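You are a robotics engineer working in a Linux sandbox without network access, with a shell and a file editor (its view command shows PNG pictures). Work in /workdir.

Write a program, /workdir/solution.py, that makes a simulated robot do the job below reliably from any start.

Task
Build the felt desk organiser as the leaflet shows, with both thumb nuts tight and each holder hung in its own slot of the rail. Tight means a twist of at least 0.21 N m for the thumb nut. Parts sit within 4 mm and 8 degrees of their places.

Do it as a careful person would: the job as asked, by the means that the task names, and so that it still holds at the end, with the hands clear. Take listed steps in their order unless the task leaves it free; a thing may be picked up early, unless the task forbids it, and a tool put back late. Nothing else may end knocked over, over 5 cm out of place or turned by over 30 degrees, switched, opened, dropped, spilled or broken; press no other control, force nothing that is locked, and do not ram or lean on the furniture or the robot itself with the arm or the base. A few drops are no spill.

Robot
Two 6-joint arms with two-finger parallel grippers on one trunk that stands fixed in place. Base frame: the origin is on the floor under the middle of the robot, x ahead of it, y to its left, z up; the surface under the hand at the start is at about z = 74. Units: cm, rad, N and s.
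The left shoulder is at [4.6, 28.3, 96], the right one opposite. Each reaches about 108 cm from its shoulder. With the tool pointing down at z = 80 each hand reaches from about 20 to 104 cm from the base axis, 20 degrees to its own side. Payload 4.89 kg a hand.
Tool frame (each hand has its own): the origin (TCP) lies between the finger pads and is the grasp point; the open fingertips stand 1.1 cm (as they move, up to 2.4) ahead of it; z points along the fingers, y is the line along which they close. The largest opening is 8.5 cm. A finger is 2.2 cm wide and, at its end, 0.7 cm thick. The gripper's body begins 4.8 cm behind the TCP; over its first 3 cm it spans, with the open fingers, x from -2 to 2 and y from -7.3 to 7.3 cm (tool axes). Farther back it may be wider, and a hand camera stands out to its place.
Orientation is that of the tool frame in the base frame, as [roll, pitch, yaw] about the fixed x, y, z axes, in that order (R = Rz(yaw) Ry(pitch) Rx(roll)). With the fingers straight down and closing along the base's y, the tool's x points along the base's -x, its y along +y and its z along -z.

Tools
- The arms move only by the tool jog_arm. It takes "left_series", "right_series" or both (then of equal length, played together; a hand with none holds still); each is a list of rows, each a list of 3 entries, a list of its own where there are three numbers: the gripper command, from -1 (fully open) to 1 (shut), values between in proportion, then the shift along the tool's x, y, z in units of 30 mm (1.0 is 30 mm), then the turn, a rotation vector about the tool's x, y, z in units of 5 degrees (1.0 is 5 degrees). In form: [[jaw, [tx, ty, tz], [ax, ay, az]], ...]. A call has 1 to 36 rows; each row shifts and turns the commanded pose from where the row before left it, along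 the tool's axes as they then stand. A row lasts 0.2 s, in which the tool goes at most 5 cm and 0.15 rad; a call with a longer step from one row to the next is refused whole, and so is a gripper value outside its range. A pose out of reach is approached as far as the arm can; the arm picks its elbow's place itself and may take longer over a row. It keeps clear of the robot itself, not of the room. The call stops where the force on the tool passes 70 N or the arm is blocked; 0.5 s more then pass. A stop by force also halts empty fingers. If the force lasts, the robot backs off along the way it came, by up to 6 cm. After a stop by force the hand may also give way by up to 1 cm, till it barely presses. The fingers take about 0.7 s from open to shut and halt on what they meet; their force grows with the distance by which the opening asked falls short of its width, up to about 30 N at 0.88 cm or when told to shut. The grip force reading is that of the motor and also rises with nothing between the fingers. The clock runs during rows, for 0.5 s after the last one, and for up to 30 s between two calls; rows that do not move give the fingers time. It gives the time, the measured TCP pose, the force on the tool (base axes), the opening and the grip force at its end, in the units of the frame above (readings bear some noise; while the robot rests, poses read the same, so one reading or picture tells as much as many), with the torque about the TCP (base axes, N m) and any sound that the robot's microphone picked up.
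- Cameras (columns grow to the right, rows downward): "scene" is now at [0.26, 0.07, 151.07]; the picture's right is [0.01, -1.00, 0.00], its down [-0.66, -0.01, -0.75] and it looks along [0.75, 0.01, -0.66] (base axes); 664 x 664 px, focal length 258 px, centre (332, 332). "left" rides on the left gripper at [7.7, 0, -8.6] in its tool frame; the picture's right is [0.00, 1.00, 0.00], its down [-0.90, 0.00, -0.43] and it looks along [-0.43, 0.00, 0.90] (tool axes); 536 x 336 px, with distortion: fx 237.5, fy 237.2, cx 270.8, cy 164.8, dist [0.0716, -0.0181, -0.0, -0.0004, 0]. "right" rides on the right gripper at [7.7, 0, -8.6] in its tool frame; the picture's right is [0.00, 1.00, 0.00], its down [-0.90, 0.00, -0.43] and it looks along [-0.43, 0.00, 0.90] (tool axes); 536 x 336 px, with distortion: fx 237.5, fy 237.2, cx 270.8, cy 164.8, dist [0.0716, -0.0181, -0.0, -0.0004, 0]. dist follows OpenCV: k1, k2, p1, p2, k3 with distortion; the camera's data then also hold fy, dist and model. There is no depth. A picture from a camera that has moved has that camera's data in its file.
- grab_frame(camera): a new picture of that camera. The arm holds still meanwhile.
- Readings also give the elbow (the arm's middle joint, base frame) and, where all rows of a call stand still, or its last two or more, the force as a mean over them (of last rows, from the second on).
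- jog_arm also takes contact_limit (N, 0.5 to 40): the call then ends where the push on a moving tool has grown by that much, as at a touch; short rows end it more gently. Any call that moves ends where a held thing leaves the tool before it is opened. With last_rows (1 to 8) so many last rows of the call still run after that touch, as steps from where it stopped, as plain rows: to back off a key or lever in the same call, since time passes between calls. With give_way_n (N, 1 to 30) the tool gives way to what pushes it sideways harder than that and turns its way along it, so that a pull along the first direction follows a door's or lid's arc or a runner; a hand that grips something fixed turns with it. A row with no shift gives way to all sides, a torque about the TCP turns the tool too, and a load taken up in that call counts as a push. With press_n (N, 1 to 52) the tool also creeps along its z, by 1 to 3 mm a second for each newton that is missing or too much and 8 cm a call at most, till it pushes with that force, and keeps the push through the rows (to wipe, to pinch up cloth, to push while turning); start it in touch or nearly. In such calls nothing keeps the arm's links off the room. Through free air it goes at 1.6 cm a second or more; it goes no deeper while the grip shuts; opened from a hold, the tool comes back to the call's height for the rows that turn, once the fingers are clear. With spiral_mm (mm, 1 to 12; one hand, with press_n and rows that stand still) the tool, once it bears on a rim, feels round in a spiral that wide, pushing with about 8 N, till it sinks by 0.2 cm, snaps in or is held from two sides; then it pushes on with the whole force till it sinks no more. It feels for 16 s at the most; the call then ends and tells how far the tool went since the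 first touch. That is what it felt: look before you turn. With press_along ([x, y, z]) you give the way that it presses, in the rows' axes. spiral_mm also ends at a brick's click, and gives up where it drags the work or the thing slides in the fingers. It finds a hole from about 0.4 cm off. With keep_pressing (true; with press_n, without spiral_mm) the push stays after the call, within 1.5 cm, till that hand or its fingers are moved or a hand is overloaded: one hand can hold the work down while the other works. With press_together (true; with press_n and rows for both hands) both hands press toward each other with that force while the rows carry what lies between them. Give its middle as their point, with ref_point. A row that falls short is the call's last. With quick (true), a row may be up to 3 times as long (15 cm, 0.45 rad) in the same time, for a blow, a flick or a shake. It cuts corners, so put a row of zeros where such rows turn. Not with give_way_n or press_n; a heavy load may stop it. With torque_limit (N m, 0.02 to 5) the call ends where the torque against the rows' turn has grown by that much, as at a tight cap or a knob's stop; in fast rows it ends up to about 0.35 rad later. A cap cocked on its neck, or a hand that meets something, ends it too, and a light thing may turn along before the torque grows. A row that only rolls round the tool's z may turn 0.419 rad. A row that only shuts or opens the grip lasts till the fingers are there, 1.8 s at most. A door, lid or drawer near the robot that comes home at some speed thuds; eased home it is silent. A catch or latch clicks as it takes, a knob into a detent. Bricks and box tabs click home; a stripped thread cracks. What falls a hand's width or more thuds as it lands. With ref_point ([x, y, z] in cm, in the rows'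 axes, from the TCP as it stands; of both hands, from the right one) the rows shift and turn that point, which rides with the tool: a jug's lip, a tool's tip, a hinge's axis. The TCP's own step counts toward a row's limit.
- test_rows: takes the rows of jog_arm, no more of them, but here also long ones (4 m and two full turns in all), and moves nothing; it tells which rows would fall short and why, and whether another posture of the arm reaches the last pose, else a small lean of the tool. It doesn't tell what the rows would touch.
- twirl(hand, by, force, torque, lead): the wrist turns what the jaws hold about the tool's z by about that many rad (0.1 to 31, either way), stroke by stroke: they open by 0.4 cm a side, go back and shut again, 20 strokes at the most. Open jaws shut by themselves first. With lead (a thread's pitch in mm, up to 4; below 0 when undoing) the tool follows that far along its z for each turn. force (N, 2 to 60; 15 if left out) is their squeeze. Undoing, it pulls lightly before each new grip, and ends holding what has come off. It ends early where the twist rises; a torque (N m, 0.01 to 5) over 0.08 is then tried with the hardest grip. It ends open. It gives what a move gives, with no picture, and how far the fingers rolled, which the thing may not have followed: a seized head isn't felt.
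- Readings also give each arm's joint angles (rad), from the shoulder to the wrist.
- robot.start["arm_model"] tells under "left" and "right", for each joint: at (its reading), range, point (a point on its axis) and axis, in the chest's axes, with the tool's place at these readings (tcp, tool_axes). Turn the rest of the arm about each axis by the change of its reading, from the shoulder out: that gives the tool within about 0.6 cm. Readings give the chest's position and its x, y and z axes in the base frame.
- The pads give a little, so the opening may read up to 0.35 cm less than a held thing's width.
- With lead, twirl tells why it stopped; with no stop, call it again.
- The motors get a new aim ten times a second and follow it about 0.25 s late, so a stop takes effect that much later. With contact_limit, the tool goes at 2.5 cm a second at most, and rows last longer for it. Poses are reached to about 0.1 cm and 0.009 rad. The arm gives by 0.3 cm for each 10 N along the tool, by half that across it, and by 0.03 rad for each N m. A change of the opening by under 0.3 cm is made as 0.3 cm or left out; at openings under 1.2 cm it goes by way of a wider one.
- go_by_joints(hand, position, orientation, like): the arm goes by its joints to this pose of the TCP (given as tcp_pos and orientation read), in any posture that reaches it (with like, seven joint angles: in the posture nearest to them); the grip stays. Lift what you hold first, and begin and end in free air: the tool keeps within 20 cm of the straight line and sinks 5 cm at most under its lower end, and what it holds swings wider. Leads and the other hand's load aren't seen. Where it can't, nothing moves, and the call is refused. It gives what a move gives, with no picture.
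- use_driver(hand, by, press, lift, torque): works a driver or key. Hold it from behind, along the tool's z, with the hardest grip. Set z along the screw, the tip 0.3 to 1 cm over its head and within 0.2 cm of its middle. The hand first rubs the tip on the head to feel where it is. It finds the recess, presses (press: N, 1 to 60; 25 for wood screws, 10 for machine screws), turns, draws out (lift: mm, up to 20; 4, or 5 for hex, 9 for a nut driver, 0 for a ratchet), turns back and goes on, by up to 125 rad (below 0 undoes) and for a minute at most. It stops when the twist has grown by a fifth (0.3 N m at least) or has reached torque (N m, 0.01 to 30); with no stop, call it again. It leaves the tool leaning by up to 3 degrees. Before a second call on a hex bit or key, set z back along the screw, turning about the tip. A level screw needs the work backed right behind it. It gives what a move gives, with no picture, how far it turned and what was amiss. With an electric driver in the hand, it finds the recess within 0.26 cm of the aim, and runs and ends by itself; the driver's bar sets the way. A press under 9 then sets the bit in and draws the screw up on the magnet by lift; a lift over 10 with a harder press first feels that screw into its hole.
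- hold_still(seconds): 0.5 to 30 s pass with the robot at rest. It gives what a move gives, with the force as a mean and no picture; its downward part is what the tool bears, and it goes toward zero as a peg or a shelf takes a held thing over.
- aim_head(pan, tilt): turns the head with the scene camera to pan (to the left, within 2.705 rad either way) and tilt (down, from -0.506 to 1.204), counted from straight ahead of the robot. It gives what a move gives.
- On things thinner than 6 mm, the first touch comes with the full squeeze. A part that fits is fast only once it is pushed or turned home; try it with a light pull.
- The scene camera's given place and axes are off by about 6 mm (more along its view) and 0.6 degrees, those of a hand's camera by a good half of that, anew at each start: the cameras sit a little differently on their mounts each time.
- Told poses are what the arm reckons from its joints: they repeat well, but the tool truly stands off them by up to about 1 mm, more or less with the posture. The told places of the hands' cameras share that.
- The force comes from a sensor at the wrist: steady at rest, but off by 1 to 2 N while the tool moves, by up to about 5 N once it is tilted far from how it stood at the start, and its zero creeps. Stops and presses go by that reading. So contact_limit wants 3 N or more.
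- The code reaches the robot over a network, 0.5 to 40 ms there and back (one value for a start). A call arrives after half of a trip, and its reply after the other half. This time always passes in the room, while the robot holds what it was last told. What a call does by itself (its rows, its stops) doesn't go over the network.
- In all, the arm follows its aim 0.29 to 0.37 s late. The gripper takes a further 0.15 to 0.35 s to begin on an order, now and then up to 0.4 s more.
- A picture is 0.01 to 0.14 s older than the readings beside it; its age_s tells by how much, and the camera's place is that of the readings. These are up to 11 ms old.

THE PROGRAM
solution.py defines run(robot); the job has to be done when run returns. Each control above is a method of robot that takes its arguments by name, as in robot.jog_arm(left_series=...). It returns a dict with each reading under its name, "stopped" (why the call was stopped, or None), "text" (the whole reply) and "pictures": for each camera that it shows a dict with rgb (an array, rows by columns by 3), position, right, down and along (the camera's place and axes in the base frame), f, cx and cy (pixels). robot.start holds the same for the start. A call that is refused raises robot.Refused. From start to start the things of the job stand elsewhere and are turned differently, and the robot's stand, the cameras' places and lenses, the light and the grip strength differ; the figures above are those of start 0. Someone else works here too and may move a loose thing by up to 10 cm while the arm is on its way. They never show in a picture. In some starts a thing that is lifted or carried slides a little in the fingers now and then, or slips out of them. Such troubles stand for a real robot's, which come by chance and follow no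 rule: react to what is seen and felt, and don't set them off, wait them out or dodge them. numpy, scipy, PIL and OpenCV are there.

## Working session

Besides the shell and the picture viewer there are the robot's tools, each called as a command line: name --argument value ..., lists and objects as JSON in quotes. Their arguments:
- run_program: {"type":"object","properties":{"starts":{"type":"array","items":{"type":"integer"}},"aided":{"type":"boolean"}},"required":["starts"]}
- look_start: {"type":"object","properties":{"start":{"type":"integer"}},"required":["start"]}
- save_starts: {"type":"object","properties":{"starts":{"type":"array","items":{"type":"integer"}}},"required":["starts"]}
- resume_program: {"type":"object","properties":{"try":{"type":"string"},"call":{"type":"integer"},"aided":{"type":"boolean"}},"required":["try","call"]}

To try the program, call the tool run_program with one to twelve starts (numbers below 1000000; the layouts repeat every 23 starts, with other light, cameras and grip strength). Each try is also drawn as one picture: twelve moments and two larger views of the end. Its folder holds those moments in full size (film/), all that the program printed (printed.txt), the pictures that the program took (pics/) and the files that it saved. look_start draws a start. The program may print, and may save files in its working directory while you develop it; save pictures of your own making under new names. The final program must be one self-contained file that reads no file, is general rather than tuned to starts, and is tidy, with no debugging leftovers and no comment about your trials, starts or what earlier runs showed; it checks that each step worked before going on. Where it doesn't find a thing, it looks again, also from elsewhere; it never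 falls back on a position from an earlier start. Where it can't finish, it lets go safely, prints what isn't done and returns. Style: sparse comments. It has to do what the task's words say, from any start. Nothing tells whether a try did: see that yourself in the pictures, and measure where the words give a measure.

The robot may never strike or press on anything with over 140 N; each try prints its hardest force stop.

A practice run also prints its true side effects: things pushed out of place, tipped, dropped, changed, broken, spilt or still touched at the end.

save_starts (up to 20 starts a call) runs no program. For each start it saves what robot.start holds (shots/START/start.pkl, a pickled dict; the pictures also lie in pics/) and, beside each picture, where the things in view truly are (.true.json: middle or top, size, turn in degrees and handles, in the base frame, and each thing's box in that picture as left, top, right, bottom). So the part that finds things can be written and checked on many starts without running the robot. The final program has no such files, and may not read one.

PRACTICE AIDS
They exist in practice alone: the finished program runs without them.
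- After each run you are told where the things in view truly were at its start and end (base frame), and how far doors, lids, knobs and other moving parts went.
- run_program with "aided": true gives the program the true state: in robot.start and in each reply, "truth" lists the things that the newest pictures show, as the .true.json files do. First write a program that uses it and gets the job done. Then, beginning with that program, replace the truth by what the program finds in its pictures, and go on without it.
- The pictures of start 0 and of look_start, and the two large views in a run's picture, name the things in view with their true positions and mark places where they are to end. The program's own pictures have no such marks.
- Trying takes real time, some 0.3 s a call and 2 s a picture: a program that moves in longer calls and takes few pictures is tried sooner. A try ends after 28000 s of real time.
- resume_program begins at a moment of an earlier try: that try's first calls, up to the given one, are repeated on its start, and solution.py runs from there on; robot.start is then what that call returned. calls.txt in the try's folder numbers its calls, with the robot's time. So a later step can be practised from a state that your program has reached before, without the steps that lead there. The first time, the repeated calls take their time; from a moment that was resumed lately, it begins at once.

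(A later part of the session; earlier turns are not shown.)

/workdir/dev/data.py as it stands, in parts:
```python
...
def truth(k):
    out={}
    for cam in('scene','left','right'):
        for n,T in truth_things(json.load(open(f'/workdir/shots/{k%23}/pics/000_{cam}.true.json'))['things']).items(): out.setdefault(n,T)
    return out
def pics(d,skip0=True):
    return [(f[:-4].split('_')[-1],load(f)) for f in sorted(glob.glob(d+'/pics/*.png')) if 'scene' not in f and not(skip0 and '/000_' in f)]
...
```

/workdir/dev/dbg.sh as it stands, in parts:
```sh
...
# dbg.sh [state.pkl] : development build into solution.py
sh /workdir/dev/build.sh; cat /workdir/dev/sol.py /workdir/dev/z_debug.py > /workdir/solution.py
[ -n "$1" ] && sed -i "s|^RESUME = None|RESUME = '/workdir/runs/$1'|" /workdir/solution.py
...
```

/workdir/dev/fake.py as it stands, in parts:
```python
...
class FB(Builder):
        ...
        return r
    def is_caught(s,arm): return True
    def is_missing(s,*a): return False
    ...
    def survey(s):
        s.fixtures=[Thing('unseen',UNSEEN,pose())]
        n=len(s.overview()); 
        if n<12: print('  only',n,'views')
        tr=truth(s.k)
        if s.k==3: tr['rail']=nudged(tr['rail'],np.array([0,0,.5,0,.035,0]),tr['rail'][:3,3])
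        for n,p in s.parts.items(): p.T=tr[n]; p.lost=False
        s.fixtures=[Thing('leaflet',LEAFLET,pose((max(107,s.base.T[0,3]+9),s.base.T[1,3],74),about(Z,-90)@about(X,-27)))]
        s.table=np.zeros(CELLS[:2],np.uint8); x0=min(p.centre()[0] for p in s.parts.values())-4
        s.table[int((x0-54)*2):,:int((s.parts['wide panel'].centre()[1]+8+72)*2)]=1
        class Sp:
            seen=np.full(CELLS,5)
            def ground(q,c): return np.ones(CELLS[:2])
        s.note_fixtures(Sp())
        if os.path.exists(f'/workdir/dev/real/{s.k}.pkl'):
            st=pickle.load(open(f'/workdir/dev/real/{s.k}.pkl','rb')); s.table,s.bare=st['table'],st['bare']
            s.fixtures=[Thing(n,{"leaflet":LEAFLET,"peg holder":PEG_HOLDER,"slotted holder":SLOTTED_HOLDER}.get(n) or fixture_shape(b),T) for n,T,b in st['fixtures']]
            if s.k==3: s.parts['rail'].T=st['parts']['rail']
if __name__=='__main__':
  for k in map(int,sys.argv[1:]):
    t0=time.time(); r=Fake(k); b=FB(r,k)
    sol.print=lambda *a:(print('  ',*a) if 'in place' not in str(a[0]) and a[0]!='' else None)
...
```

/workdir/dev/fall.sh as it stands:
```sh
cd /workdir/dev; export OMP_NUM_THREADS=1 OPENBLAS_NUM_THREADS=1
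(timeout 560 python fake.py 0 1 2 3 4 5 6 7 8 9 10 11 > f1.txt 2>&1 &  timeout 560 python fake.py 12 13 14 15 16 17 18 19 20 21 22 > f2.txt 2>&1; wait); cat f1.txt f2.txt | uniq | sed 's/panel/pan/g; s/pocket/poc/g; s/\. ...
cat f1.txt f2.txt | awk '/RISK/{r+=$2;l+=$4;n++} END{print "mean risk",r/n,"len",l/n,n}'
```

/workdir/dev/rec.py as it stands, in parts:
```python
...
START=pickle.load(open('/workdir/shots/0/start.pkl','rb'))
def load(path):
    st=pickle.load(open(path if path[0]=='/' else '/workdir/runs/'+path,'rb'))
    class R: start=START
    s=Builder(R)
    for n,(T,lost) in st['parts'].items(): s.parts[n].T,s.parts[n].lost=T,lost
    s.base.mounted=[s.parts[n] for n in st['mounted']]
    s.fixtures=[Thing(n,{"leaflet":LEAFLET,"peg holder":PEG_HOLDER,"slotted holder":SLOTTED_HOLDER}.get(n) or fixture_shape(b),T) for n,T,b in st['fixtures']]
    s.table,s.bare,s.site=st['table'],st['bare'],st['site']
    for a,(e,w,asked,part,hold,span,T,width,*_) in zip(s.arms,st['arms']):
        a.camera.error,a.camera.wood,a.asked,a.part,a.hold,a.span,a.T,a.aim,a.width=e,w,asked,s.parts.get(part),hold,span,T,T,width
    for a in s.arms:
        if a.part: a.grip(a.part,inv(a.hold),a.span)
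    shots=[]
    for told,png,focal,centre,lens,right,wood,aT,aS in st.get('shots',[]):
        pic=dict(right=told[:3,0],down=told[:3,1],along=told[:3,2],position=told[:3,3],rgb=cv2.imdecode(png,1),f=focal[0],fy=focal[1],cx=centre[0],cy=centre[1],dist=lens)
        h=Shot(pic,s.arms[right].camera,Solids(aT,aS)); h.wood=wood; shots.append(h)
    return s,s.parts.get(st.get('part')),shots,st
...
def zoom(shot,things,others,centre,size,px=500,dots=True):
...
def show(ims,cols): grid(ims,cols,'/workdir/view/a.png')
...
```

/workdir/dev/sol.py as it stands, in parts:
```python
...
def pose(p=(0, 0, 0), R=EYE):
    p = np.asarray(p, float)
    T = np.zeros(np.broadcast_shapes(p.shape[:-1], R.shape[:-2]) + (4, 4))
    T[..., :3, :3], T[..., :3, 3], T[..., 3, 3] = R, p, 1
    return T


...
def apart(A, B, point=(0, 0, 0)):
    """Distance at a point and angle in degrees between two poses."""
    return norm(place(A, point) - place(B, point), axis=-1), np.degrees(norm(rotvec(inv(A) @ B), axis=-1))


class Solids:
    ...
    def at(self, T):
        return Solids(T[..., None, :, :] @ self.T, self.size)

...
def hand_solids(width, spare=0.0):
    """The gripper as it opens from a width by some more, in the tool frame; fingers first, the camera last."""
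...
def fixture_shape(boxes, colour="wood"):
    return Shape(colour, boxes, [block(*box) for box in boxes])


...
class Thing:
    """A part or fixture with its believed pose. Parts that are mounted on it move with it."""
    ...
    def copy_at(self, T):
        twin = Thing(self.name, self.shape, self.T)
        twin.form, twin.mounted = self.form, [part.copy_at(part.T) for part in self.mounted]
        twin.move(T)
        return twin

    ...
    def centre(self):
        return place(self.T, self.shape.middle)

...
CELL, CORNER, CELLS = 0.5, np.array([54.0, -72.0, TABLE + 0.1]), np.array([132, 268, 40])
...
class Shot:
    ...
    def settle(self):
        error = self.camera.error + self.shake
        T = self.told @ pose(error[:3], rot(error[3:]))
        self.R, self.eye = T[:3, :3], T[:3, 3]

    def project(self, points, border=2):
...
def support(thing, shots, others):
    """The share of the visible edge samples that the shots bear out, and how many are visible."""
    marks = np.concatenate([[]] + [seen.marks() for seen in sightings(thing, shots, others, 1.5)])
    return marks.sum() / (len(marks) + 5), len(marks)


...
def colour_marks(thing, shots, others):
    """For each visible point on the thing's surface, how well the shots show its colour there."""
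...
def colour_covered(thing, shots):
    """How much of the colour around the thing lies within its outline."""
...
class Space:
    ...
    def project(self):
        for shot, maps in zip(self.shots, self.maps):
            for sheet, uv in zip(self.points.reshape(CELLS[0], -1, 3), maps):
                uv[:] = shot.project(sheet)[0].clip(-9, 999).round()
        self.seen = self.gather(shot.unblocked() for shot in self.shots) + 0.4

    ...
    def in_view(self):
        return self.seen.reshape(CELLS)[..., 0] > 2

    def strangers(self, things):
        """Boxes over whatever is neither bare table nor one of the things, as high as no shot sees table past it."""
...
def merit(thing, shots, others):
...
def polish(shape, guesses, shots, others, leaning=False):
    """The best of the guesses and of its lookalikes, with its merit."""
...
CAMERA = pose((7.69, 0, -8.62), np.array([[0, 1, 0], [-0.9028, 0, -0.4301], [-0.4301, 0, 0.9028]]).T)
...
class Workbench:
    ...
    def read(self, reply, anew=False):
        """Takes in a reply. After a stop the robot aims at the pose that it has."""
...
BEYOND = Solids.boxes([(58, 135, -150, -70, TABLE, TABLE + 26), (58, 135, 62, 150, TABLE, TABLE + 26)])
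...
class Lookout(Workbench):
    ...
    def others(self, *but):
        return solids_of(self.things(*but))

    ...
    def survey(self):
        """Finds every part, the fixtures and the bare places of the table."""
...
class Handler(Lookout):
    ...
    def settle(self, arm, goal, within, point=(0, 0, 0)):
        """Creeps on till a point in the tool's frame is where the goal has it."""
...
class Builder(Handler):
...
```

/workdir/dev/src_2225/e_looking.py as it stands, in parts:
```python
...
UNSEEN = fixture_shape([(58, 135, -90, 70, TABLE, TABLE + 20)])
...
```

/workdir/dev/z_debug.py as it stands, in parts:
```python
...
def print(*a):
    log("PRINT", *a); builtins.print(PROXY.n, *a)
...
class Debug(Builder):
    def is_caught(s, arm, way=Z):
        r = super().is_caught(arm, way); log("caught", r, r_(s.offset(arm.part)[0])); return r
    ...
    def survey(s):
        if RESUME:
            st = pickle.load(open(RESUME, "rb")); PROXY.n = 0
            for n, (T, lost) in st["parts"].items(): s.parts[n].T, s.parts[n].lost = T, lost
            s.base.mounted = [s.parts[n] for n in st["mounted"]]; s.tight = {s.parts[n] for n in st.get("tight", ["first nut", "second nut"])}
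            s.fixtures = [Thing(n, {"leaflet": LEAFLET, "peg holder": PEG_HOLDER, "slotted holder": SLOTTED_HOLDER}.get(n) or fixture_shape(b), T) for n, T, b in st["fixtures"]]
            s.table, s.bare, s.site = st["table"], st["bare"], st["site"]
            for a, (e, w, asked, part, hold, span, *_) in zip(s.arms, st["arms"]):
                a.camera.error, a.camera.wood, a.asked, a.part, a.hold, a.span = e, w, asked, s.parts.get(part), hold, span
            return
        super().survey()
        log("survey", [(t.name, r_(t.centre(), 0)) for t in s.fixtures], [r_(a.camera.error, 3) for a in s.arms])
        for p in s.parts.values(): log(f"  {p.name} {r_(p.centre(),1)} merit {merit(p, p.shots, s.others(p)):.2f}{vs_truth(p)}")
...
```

```bash
cd /workdir/dev; export OMP_NUM_THREADS=1 OPENBLAS_NUM_THREADS=1; R=../runs; time (timeout 570 python strang.py $R/040_start13[5789] $R/040_start14? > s1.txt 2>&1 & timeout 570 python strang.py $R/036_start1{27,29,30,31,32,34,36} $R/037_start1{25,26,28,33} > s2.txt 2>&1; wait); cat s1.txt s2.txt | tr -d "'(" | sed 's/\.0//g; s/, /,/g' | cut -c1-420
```

```text
040_start135 20 [] POST [[77,-72],[92,-64,20])] PRE 
040_start137 22 [marker pocket,[78,10,77])] POST [[82,-72],[97,-64,16])] PRE [[82,-72],[97,-64,16])]
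040_start138 0 [] POST [[89,-72],[92,-69,4]),[77,-72],[91,-59,16])] PRE 
040_start139 1 [] POST [[82,-72],[97,-64,16])] PRE 
040_start140 2 [] POST [[83,-72],[92,-69,10])] PRE 
040_start141 3 [rail,[102,26,76]),pen cup,[77,6,78]),marker pocket,[75,-15,77])] POST [[77,-72],[92,-59,16])] PRE [[77,-72],[92,-59,16])]
040_start142 4 [second post,[93,-37,83])] POST [[82,-72],[97,-64,16])] PRE [[82,-72],[97,-64,16])]
040_start143 5 [] POST [[82,-72],[92,-69,20])] PRE 
040_start144 6 [] POST [[84,-72],[86,-71,8]),[77,-72],[92,-59,15])] PRE 
040_start145 7 [second nut,[84,-66,77])] POST [[77,-72],[92,-59,16])] PRE [[77,-72],[92,-59,16])]
040_start146 8 [] POST [[77,-72],[92,-59,18])] PRE 
040_start147 9 [] POST [[82,-72],[97,-64,14])] PRE 
036_start127 12 [] POST [[84,-65],[91,-58,8]),[83,-72],[90,-69,9]),[77,-65],[91,-49,12])] PRE 
036_start129 14 [] POST [[89,-72],[92,-71,4]),[77,-72],[91,-59,16])] PRE 
036_start130 15 [] POST [[82,-72],[97,-64,16])] PRE 
036_start131 16 [] POST [[81,-72],[92,-69,20])] PRE 
036_start132 17 [] POST [[82,-72],[92,-69,12])] PRE 
036_start134 19 [] POST [[81,-72],[92,-69,20])] PRE 
036_start136 21 [] POST [[77,-72],[92,-64,20])] PRE 
037_start125 10 [] POST [[82,-72],[97,-64,14])] PRE 
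037_start126 11 [] POST [[86,-67],[88,-66,4]),[82,-72],[97,-59,16])] PRE 
037_start128 13 [] POST [[77,-72],[92,-64,20])] PRE 
037_start133 18 [rail,[94,14,76])] POST [[84,-72],[92,-69,10])] PRE [[84,-72],[92,-69,10])]
real	8m37.015s
user	15m45.414s
sys	0m4.661s
```

```bash
cd /workdir/dev; export OMP_NUM_THREADS=1 OPENBLAS_NUM_THREADS=1; python - <<'E'
s=open('fake.py').read()
s=s.replace("        s.fixtures=[Thing('unseen',UNSEEN,pose())]\n","")
s=s.replace("            def ground(q,c): return np.ones(CELLS[:2])\n","            def strangers(q,t): return []\n            def in_view(q): return np.ones(CELLS[:2],bool)\n")
s=s.replace("            if s.k==3: s.parts['rail'].T=st['parts']['rail']\n","            if s.k==3: s.parts['rail'].T=st['parts']['rail']\n        s.unknown=BEYOND\n        s.fixtures=[t for t in s.fixtures if t.name!='stranger']+[Thing(n,fixture_shape(b),T) for n,T,b in pickle.load(open(f'str_{s.k}.pkl','rb'))]\n")
s=s.replace("def is_caught(s,arm): return True","def is_caught(s,arm,way=None): return True")
open('fake.py','w').write(s)
s=open('z_debug.py').read()
s=s.replace('''            s.table, s.bare, s.site = st["table"], st["bare"], st["site"]''','''            s.table, s.bare, s.site, s.unknown = st["table"], st["bare"], st["site"], BEYOND''')
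open('z_debug.py','w').write(s)
s=open('rec.py').read()
s=s.replace("    s.table,s.bare,s.site=st['table'],st['bare'],st['site']","    s.table,s.bare,s.site,s.unknown=st['table'],st['bare'],st['site'],BEYOND")
open('rec.py','w').write(s)
E
cp f1.txt f1_old.txt; cp f2.txt f2_old.txt; FAST=1 sh fall.sh | grep -v RISK | cut -c1-230
```

```text
0 ok nut:rSET7.1 DRAG[90,-4]->[80,-1],4 post:r2.8 post:r2.4 pan:l1 rail:l1.5 pan:l0.7 bar:l1.9 nut:rSET7.2 nut:l2 nut:r2 hook:l2.1 poc:l1.4 dish:l2.4 cup:r2.3 
1 ok dish:rSET5.4 poc:rSET5.9 hook:rSET11.8 DRAG[90,-6]->[72,-6],16 post:r1.5 post:r1.7 pan:l0.4 rail:l1.3 pan:l0.5 bar:l1.4 nut:r2 nut:r4.6 hook:l3.1 poc:r1.4 dish:r2 cup:r2.3 
2 ok cup:rSET5.5 poc:rSET5.3 DRAG[91,-14]->[71,-12],4 post:r2.7 post:r1.7 pan:l0.4 rail:l1.3 pan:l0.5 bar:l1.4 nut:r2 nut:r2 hook:rSET9.7 hook:r2.4 poc:r0.9 dish:r3 cup:r2.3 
3 ok cup:lSET5.5 poc:rSET5.2 hook:lSET6.6 DRAG[89,-2]->[77,-2],0 post:r2.4 post:rSET8.4 post:r1.5 pan:l0.4 rail:l4.9 pan:l0.5 bar:l1.7 nut:l3.7 nut:r2 hook:l2.1 poc:r0.9 dish:l7 cup:l2.3 
4 ok cup:lSET5.8 dish:rSET6 poc:rSET5.6 hook:rSET6.7 DRAG[97,-5]->[77,-3],12 post:r2.4 post:r1.5 pan:l0.4 rail:l1.3 pan:l0.5 bar:l1.7 nut:lSET8.1 nut:l2 nut:r2 hook:r2.1 poc:r0.9 dish:r2 cup:l2.3 
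5 ok dish:rSET5.1 DRAG[83,-13]->[71,-13],12 post:r1.5 post:r1.5 pan:l0.5 rail:l1.3 pan:l0.5 bar:l1.7 nut:r2 nut:r2 hook:rSET6.7 hook:r2.1 poc:r1.7 dish:r2 cup:rSET8.4 cup:r2.3 
6 ok cup:lSET5.5 dish:lSET5 hook:rSET7.2 DRAG[90,-1]->[77,-3],0 post:r2.2 post:r1.7 pan:l0.4 rail:l1.3 pan:l0.5 bar:l1.4 nut:l2 nut:r2 hook:r2.1 poc:rSET6 poc:r0.9 dish:l2 cup:l2.3 
7 ok poc:lSET5.2 DRAG[91,-1]->[78,-3],4 post:r1.7 post:r1.5 pan:l0.4 rail:l1.3 pan:l0.5 bar:l1.9 nut:l2.2 nut:r2 hook:rSET9.7 hook:r2.1 poc:l0.9 dish:l2.3 cup:r2.3 
8 ok cup:rSET5.5 poc:rSET5.2 hook:lSET6.7 DRAG[97,-0]->[79,-0],4 post:r2.4 post:r1.5 pan:l0.4 rail:l1.3 pan:l0.5 bar:l1.9 nut:rSET7.3 nut:l2 nut:r2 hook:l2.1 poc:l0.9 dish:l2 cup:l2.3 
9 ok dish:rSET5 poc:rSET5.4 DRAG[85,-6]->[72,-8],16 post:r1.6 post:r1.7 pan:l0.4 rail:l1.3 pan:l0.5 bar:l1.3 nut:r2 nut:r2 hook:lSET8.5 hook:l2.5 poc:r0.9 dish:r2 cup:rSET9.6 cup:r2.3 
10 ok dish:rSET5.4 poc:rSET5.4 hook:lSET8 nut:rSET7.2 DRAG[93,-8]->[72,-8],24 post:r1.5 post:r1.7 pan:l0.4 rail:l2.3 pan:l0.5 bar:l1.3 nut:r2 nut:r2 hook:l3.1 poc:r0.9 dish:r2 cup:rSET7.7 cup:r2.3 
11 ok cup:rSET5.8 dish:rSET5.2 poc:lSET6 hook:lSET7.5 nut:rSET7.5 nut:rSET9.4 DRAG[99,-4]->[72,-1],8 post:r1.5 post:r1.7 pan:l0.4 rail:l1.3 pan:l0.5 bar:l2.3 nut:r2 nut:r3.8 hook:l2.1 poc:l1.4 dish:r2.1 cup:r2.3 
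12 ok DRAG[91,8]->[88,8],8 post:l1.9 post:r1.5 pan:l2.1 rail:l3.4 pan:l1.3 bar:l3 nut:rSET10.1 nut:l2.8 nut:r4.6 hook:r2.1 poc:l2.8 dish:l2.4 cup:l2.3 
13 ok dish:lSET4.9 poc:lSET5.2 hook:rSET6.7 DRAG[94,-6]->[75,-6],0 post:r1.9 post:r2 pan:l0.4 rail:l1.3 pan:l0.5 bar:l1.8 nut:r3.2 nut:r2.1 hook:r2.1 poc:l0.9 dish:l2 cup:r2.3 
14 ok cup:lSET5.5 dish:lSET5 hook:lSET6.6 DRAG[92,-3]->[77,-2],4 post:r1.7 post:r1.5 pan:l0.4 rail:l1.3 pan:l0.5 bar:l2.4 nut:rSET7.4 nut:l2 nut:r2 hook:l2.1 poc:r0.9 dish:l2 cup:l2.3 
15 ok dish:rSET5.2 nut:rSET7.1 DRAG[90,-6]->[75,-6],4 post:r1.9 post:r2.2 pan:l0.4 rail:l1.3 pan:l0.5 bar:l1.6 nut:r3.2 nut:r2 hook:r3.5 poc:r3 dish:r2 cup:r2.7 
16 ok dish:rSET5 poc:lSET5.4 hook:rSET6.7 DRAG[84,-10]->[71,-12],4 post:r1.5 post:r1.5 pan:l0.4 rail:l1.3 pan:l0.5 bar:l1.5 nut:rSET7.2 nut:r2 nut:r2 hook:r2.1 poc:r0.9 dish:r2 cup:r2.3 
17 ok cup:rSET5.7 dish:rSET5.2 hook:rSET6.8 nut:rSET7 DRAG[90,-11]->[72,-11],0 post:r1.7 post:r1.5 pan:l0.4 rail:l1.3 pan:l0.5 bar:l1.4 nut:r2 nut:rSET9.3 nut:r2 hook:r2.1 poc:r3 dish:r2 cup:r2.3 
18 ok DRAG[89,-11]->[83,-10],24 post:r2.4 post:rSET8.7 post:r1.7 pan:l2.5 rail:l3.6 pan:l1.2 bar:l3 nut:l2.7 nut:r2.3 hook:r2.1 poc:r2 dish:r2.1 cup:l2.3 
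19 ok dish:rSET5.1 poc:rSET5.5 hook:rSET6.8 nut:rSET7.1 DRAG[96,-11]->[71,-13],0 post:r1.9 post:r1.5 pan:l0.5 rail:l1.3 pan:l0.5 bar:l1.7 nut:r2 nut:r2 hook:r2.1 poc:r0.9 dish:r2 cup:r2.3 
20 ok dish:lSET4.9 hook:rSET6.7 nut:rSET7.1 DRAG[93,-7]->[77,-7],8 post:r1.9 post:r1.5 pan:l0.9 rail:l1.5 pan:l0.7 bar:l1.8 nut:l2 nut:r2 hook:l2.1 poc:l2.5 dish:l2 cup:r2.8 
21 ok cup:rSET5.6 dish:lSET5 poc:rSET5.3 nut:rSET7 DRAG[96,-7]->[76,-7],4 post:r1.7 post:r1.5 pan:l0.7 rail:l1.5 pan:l0.6 bar:l2.3 nut:r2.8 nut:r2 hook:r2.1 poc:r0.9 dish:l2 cup:l2.3 
22 ok cup:rSET5.8 dish:rSET5.1 poc:lSET5.9 nut:lSET7.5 DRAG[96,-5]->[76,-5],0 post:r1.7 post:r1.5 pan:l0.4 rail:l1.3 pan:l0.5 bar:l1.6 nut:l2 nut:rSET7.2 nut:r2 hook:r3 poc:l0.9 dish:r2 cup:r2.3 
mean risk 71.1739 len 777.087 23
```

```bash
cd /workdir/dev; export OMP_NUM_THREADS=1 OPENBLAS_NUM_THREADS=1; cat > cup141.py <<'E'
import sys,glob,time
from rec import *
d='../runs/040_start141'
class R: start=START
b=Builder(R); cams={'left':b.left.camera,'right':b.right.camera}
shots=[]
for name,p in pics(d)[:80]:
    u,_,vt=np.linalg.svd(np.array([p[k] for k in('right','down','along')]).T); T=pose(p['position'],u@vt)@inv(CAMERA)
    s=Shot(p,cams[name],hand_solids(8.5)[:-1].at(T)); s.file=p['file'][-13:-4]; shots.append(s)
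b.overview=lambda: shots[:12]
b.confirm=lambda *a:1; b.locate=lambda *a:None
b.survey()
for s in shots: s.settle()
cup=b.parts['pen cup']; tr=truth(3)
print([(n,round(merit(p,p.shots,b.others(p)),2)) for n,p in b.parts.items()])
print('err',apart(cup.T,tr['pen cup'],cup.shape.middle),[c.error.round(3) for c in cams.values()])
ims=[]
for s in shots[12:]:
    uv,ok=s.project(cup.centre()[None])
    if ok[0] and norm(s.eye-cup.centre())<28 and abs(uv[0,0]-270)<60:
        m,T=polish(cup.shape,[tr['pen cup']],cup.shots[-4:]+[s],b.others(cup)); t=cup.copy_at(T)
        print(s.file,s.eye.round(),round(merit(t,[s],b.others(cup)),2),np.round(support(t,[s],b.others(cup)),2),colour_marks(t,[s],b.others(cup)).mean().round(2),round(colour_covered(t,[s]),2),s.wood.round())
        if len(ims)<8: ims.append(zoom(s,[t],b.others(cup),t.centre(),7,380))
show(ims,4)
E
timeout 500 python cup141.py
```

```text
[('base', np.float64(0.65)), ('wide panel', np.float64(0.73)), ('narrow panel', np.float64(0.7)), ('top bar', np.float64(0.63)), ('rail', np.float64(0.54)), ('first post', np.float64(0.63)), ('second post', np.float64(0.57)), ('pen cup', np.float64(0.5)), ('clip dish', np.float64(0.56)), ('marker pocket', np.float64(0.54)), ('cable hook', np.float64(0.71)), ('first nut', np.float64(0.75)), ('second nut', np.float64(0.71))]
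err (np.float64(0.12173875710829811), np.float64(0.03889419535716841)) [array([ 0.48 , -0.05 ,  0.08 , -0.006,  0.005, -0.003]), array([-0.047, -0.131, -0.296, -0.004,  0.004,  0.004])]
1002_left [73.  4. 96.] 0.38 [ 0.46 83.  ] 0.75 0.99 [87. 76. 65.]
1021_left [79.  7. 96.] 0.32 [ 0.42 68.  ] 0.92 0.96 [97. 84. 71.]
1024_left [67. -1. 91.] 0.52 [  0.61 109.  ] 0.97 0.99 [108.  92.  77.]
1027_left [75.  5. 97.] 0.3 [ 0.41 65.  ] 0.83 0.94 [112.  96.  81.]
1030_left [78. 25. 82.] 0.13 [ 0.15 91.  ] 0.77 0.99 [130. 113.  99.]
1034_left [ 70.   8. 100.] 0.42 [  0.48 108.  ] 0.75 0.99 [106.  92.  78.]
1037_left [70.  8. 90.] 0.37 [  0.43 131.  ] 0.79 0.98 [101.  87.  74.]
1055_left [58.  8. 87.] 0.0 [1.0e-02 4.5e+01] 0.4 0.5 [106.  90.  75.]
065_right [ 70. -13.  89.] 0.01 [8.0e-02 9.3e+01] 0.0 0.02 [73. 63. 52.]
076_right [ 73. -12.  93.] 0.0 [ 0. 87.] 0.0 0.0 [66. 57. 47.]
/130_left [74.  6. 97.] 0.38 [ 0.49 74.  ] 0.89 0.96 [106.  91.  76.]
/133_left [64. 20. 82.] 0.43 [  0.49 126.  ] 0.9 0.99 [118. 102.  86.]
/137_left [75.  9. 97.] 0.43 [ 0.55 66.  ] 0.69 0.99 [109.  94.  80.]
/140_left [68. 23. 82.] 0.28 [  0.31 128.  ] 0.89 1.0 [130. 112.  95.]
```

View /workdir/view/a.png

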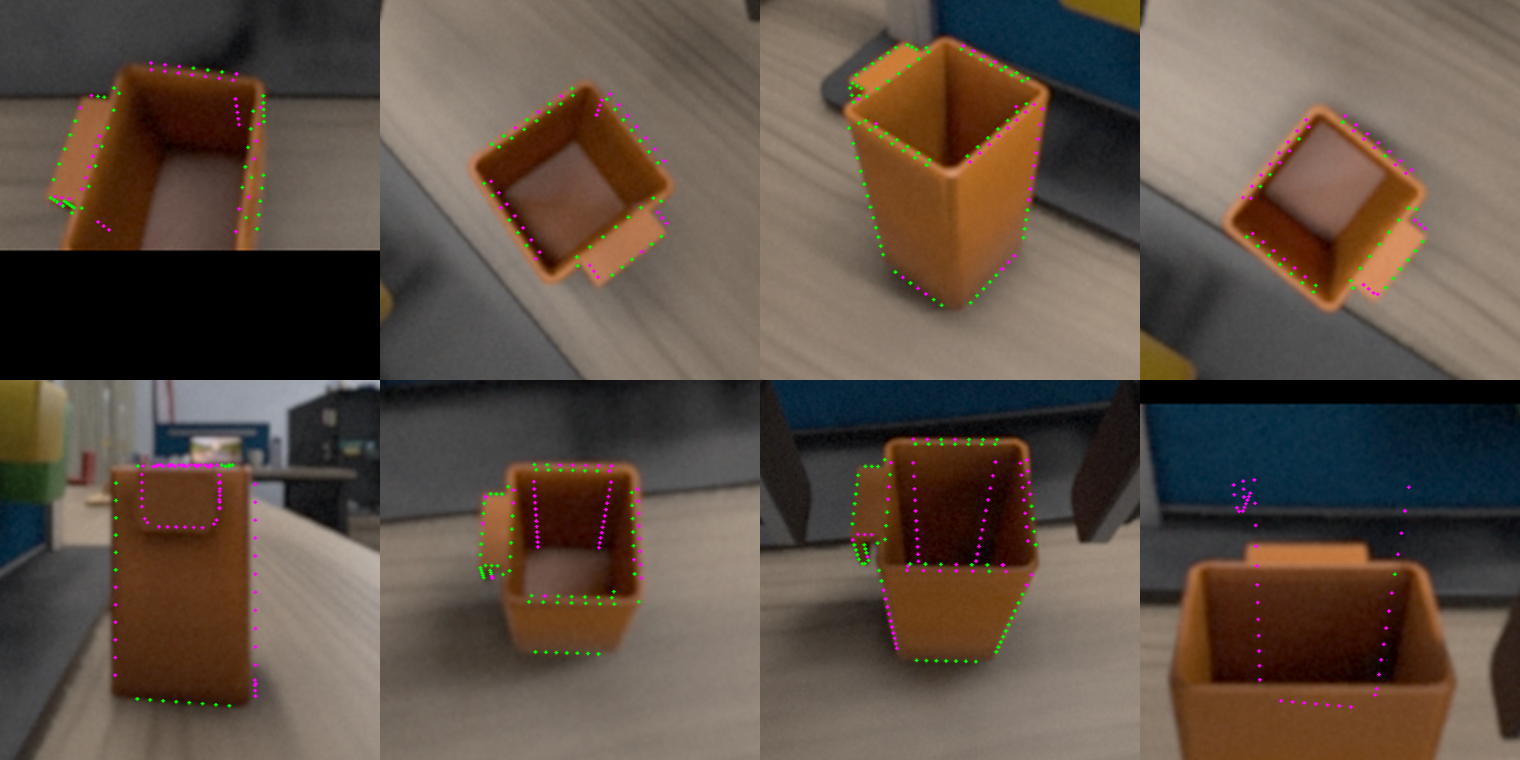

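```bash
cd /workdir; ls dev/src; cmp solution.py dev/final_040.py && echo same; cat dev/src/e_*.py
```

```text
a_geometry.py
b_parts.py
c_vision.py
d_motion.py
e_looking.py
f_handling.py
g_building.py
same


# Looking

OVERVIEW = [(62, 5, 113, 10, 10), (80, 2, 113, 0, 12), (82, 28, 112, -15, 3), (86, 30, 112, -135, 4),
            (84, 36, 110, -85, 8), (62, 30, 113, -5, 8)]
BEYOND = Solids.boxes([(58, 135, -150, -70, TABLE, TABLE + 26), (58, 135, 62, 150, TABLE, TABLE + 26)])
IN_FINGERS = np.array([0.4, 0.06, 0.4, 0.006, 0.04, 0.006])
SETTLED = np.array([0.3, 0.3, 0.001, 1e-4, 1e-4, 0.01])
PUSHED = np.array([0.6, 0.6, 0.001, 1e-4, 1e-4, 0.015])
FINE_SHAKE = (0.06, 0.06, 0.06, 0.0015, 0.0015, 0.0015)
LOOSE_SHAKE = (0.2, 0.2, 0.35, 0.004, 0.004, 0.004)
PLAUSIBLE = 0.33


def insight(cameras, edge_sets, blockers):
    """How well each camera pose would tell where the edge sets are, relative to each other."""
    doubt = np.zeros((len(cameras), 3, 3))
    for edges in edge_sets:
        edges = edges[::1 + len(edges) // 150]
        for i, T in enumerate(cameras):
            rays = edges[:, :3] - T[:3, 3]
            x, y, z = (rays @ T[:3, :3]).T
            ok = (z > 5) & (abs(x) < z) & (y > -0.62 * z) & (y < np.where(abs(x) < 0.2 * z, 0.4, 0.1) * z)
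            if ok.any():
                ok[ok] = ~blockers.hide(edges[ok, :3], T[:3, 3])
            across = np.cross(edges[ok, 3:6], unit(rays[ok]))
            distance = norm(rays[ok], axis=1).mean() if ok.any() else 99
            doubt[i] += (EYE + 12 * inv(across.T @ across + 0.01 * EYE)) * distance ** 2
    way = unit(edge_sets[0][:, :3].mean(0) - cameras[:, :3, 3])
    return inv(doubt + 3e4 * way[:, :, None] * way[:, None])


class Lookout(Workbench):
    """Finds the things and keeps their poses up to date."""

    def shoot(self, arm):
        picture = self.robot.grab_frame(camera=arm.name)["pictures"][arm.name]
        return Shot(picture, arm.camera, hand_solids(arm.width)[:-1].at(arm.T) + self.other(arm).solids(loaded=False))

    def look_from(self, arm, T, insist=True):
        """A list with the shot from a tool pose, empty if the arm cannot get there."""
        if arm.asked < 8 and (arm.links(arm.T) + hand_solids(8.5).at(arm.T)).gap(self.obstacles(arm)) > 1:
            self.jaws(arm, 8.5)
        try:
            self.travel(arm, T, insist)
        except NoWay:
            return []
        return [self.shoot(arm)]

    def viewpoints(self, arm, target, distances, keep_out):
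        """The free tool poses from which the arm's camera looks at a point."""
        heading, dip, distance, roll = np.array(list(product(range(0, 360, 15), (10, 22, 35, 50, 65, 82), distances,
                                                             (0, 180)))).T
        R = about(Z, heading) @ about(Y, dip - 64.5) @ DOWN @ CAMERA[:3, :3] @ about(Z, roll)
        tools = pose(target - R[:, :, 2] * distance[:, None], R @ about(X, -9)) @ inv(CAMERA)
        stretch, roll, ok = arm.posture(tools)
        tools = tools[ok & (stretch < REACH - 1) & (abs(roll) < 2.7) & (tools[:, 2, 2] < -0.3)]
        return tools[(arm.links(tools) + hand_solids(8.5).at(tools)).gap(self.obstacles(arm) + keep_out) > 2.2]

    def look_around(self, arm, edge_sets, count, distances, keep_out=NOTHING, height_weight=0.6):
        """Shots by one arm from the places that together show the edge sets best."""
        tools = self.viewpoints(arm, edge_sets[0][:, :3].mean(0), distances, keep_out)
        gain = insight(tools @ CAMERA, edge_sets, solids_of(self.things()) + self.other(arm).solids(loaded=False))
        gain *= np.exp(RNG.normal(size=(len(gain), 1, 1)) * 0.3 * min(self.misses, 2))
        shots, known = [], 1e-5 * EYE
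        for _ in range(count + 5):
            if len(shots) == count or not len(tools):
                break
            distance, angle = apart(tools, arm.T)
            to_come = 2e-4 * (count - len(shots) > 1) * EYE
            doubt = np.einsum("nii,i->n", inv(known + gain + to_come), (1, 1, height_weight))
            best = np.argmin(doubt * (1 + distance / 250 + angle / 500))
            shot = self.look_from(arm, tools[best], False)
            shots, known = shots + shot, known + gain[best] * len(shot)
            distance, angle = apart(tools, tools[best])
            fresh = (distance > 7) | (angle > 90) & (not shot)
            tools, gain = tools[fresh], gain[fresh]
        return shots

    def close_ups(self, edges, count=2, distances=(19, 26)):
        """Shots of some edges by the free arm that is nearest to them, or else by the other."""
        shots = []
        for arm in sorted(self.free_arms(), key=lambda a: norm(a.shoulder - edges[:, :3].mean(0))):
            if len(shots) < count:
                self.make_room(arm)
                shots += self.look_around(arm, [edges], count - len(shots), distances, self.haze())
        return shots

    def overview(self):
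        shots = []
        for arm in self.free_arms():
            self.make_room(arm)
            for x, y, z, heading, tilt in OVERVIEW:
                R = about(Z, heading * arm.side) @ about(Y, -tilt) @ DOWN
                shots += self.look_from(arm, arm.pulled_in(pose((x, arm.side * (y + 4) - 4, z) - R @ CAMERA[:3, 3], R)))
        return shots

    def others(self, *but):
        return solids_of(self.things(*but))

    def calibrate(self, shots):
        found = [part for part in self.parts.values() if not part.lost]
        doubts = [doubt_of(part) + (0, 0, 0.5 * (7 < part.shape.radius < 16), 0, 0, 0) for part in found]
        adjust(found, doubts, shots, solids_of(self.fixtures), (5, 4, 3, 2, 2), FINE_SHAKE, True)

    def survey(self):
        """Finds every part, the fixtures and the bare places of the table."""
        shots = self.overview()
        space = Space(shots)
        self.table = space.table
        self.fixtures = [Thing("leaflet", LEAFLET, T) for T in space.leaflets()]
        plain = [p for p in self.parts.values() if p is self.base or p.shape.colour in HUES]
        for group in (plain, [p for p in self.parts.values() if p not in plain]):
            for part in group:
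                value, part.T = search(part.shape, space, self.things())
                part.lost = value < 0.2
            self.calibrate(shots)
            for part in group:
                if not part.lost:
                    part.T = polish(part.shape, [part.T], shots, self.others(part))[1]
            self.calibrate(shots)
            space.project()
        self.unknown = BEYOND + solids_of(space.strangers(self.things()))
        for part in self.parts.values():
            part.shots = [] if part.lost else best_shots(part, shots)
            if part.lost or merit(part, part.shots, self.others(part)) < SURE and self.confirm(part) < 0.45:
                with suppress(Lost):
                    self.locate(part, shots)
        self.note_fixtures(space)
        self.unknown = BEYOND

    def note_fixtures(self, space):
        """Adds the holders that the posts and panels stand in, and whatever else is not bare table."""
        first, second, panel = (self.parts[name] for name in ("first post", "second post", "narrow panel"))
        if all(not post.lost and post.lowest() > TABLE + 1 for post in (first, second)):
            a, b = first.T[:2, 3], second.T[:2, 3]
            T = pose((*(a + b) / 2, TABLE), rot(np.arctan2(*(b - a)[::-1]) * Z))
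            self.fixtures.append(Thing("peg holder", PEG_HOLDER, T))
        if not panel.lost and panel.lowest() > TABLE + 0.3:
            T = pose((*panel.centre()[:2], TABLE), rot(np.arctan2(*panel.T[1::-1, 0]) * Z))
            self.fixtures.append(Thing("slotted holder", SLOTTED_HOLDER, T))
        self.fixtures += space.strangers(self.things())
        self.bare = cv2.distanceTransform(np.uint8(self.table * space.in_view()), cv2.DIST_L2, 5) * CELL

    def confirm(self, part, leaning=False):
        """Looks closely at where the part is thought to be, and gives the merit of its pose."""
        shots = self.close_ups(part.edges(), 2, (19, 26) if part.shape.radius < 10 else (24, 31))
        if not shots:
            return 0.0
        part.shots = shots + part.shots
        part.move(polish(part.shape, [part.T], best_shots(part, part.shots, 4) + shots, self.others(part), leaning)[1])
        return merit(part, shots, self.others(part))

    def strays(self, part, shots):
        """The other loose parts whose colour the shots miss where they are believed to be."""
        loose = [t for t in self.things(part) if t.shape.colour in HUES and not self.holder(t)]
        found = [(t, colour_marks(t, shots, self.others(t))) for t in loose]
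        return [t for t, marks in found if len(marks) > 25 and marks.mean() < 0.22]

    def tell_ends(self, post):
        """A post's ends differ only in the hole and in the groove's mouth, so they are looked at end on."""
        shots, blockers = [], self.others(post)
        for end in carry(post.T, np.outer((0, POST_TOP - PLATE), Z)):
            views = []
            for arm in self.free_arms():
                for tool in self.viewpoints(arm, end, (15, 19, 24), self.haze()):
                    eye = place(tool, CAMERA[:3, 3])
                    facing = unit(eye - end) @ unit(end - post.centre())
                    if facing > 0.5 and not blockers.hide(end[None], eye, 0.5)[0]:
                        views.append((facing / norm(eye - end), arm, tool))
            for _, arm, tool in sorted(views, key=lambda view: -view[0])[:12:2]:
                self.make_room(arm)
                shot = self.look_from(arm, tool, False)
                shots += shot
                if shot:
                    break
        if shots:
            ways = [post.copy_at(T) for T in post.T @ POST.turned([EYE, about(X, 180)])]
            fits = [track(way, self.spread(way), shots, blockers) for way in ways]
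            post.T, post.shots = max(fits, key=lambda fit: fit[0])[2], shots

    def locate(self, part, shots=()):
        """Looks for a part around its last place, then over the whole table. Its fall may have moved others."""
        shots, tried, best = list(shots), [], (0.0, part.T)
        for wide, enough in ((False, 0.45), (True, 0.42), (True, 0.37)):
            if wide:
                shots = shots[-14:] + self.overview()
            elif not shots:
                around = ring(*part.centre()[:2], TABLE + 2, 9, 40)
                shots = self.close_ups(np.vstack([around, line(around[0, :3], around[0, :3] + 3 * Z)]), 4, (32,))
            for stray in self.strays(part, shots):
                stray.lost = True
            space = Space(shots, self.table)
            for leaning in (False, True):
                value, T = search(part.shape, space, self.things(part), leaning) if best[0] < SURE else (0, None)
                if value > PLAUSIBLE and is_new(part.shape, T, tried, 0.5, 8):
                    tried.append(T)
                    part.move(T)
                    part.lost, part.shots = False, best_shots(part, shots)
                    best = max(best, (self.confirm(part, leaning), part.T, part.shots), key=lambda found: found[0])
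            part.lost = best[0] < enough
            if not part.lost:
                part.move(best[1])
                part.shots = best[2]
                if part.shape is POST:
                    self.tell_ends(part)
                return
        part.searches += 1
        raise Lost(part, "was not found")

    def spread(self, part):
        """The likely errors of a part's pose: it slides between the pads that hold it, or else keeps its place."""
        arm = self.holder(part)
        if not arm:
            return np.diag(np.minimum(doubt_of(part), (0.15, 0.15, 0.06, *[0.1 / max(part.shape.radius, 5)] * 3)))
        R = arm.T[:3, :3]
        spread = block_diag(R, R)
        spread[:3, 3:] = np.cross(R.T, part.centre() - place(arm.T, 1.5 * Z)).T
        return spread * IN_FINGERS

    def follow(self, thing, spread, shots):
        """Moves the thing's pose to where the shots show it, near its last place; tells whether they do."""
        weight, seen, T = track(thing, spread, shots, self.others(thing))
        if seen < 0.45 and len(shots) > 1:
            farther = track(thing, 3 * spread, shots, self.others(thing))
            if farther[0] > weight + 3 and farther[1] > seen + 0.05:
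                _, seen, T = farther
        if seen > PLAUSIBLE:
            thing.move(T)
        return seen > PLAUSIBLE

    def refit(self, part, shots, with_base=False, doubt=None):
        """Corrects the pose of a part that is about where it is believed to be; tells whether it was seen."""
        arm, base, before = self.holder(part), self.base, self.base.T
        if with_base and not self.follow(base, np.diag(PUSHED), shots):
            raise Lost(base, "is not where it was")
        if not arm:
            part.move(base.T @ inv(before) @ part.T)
        spread = self.spread(part) if doubt is None else np.diag(doubt)
        if not self.follow(part, spread, shots):
            return False
        if with_base:
            adjust([part, base], [spread @ spread.T, SETTLED], shots, self.others(part, base), (5, 3, 2, 1.5, 1.5),
                   LOOSE_SHAKE, careful=True)
        if arm:
            arm.hold = inv(arm.T) @ part.T
        return True
```

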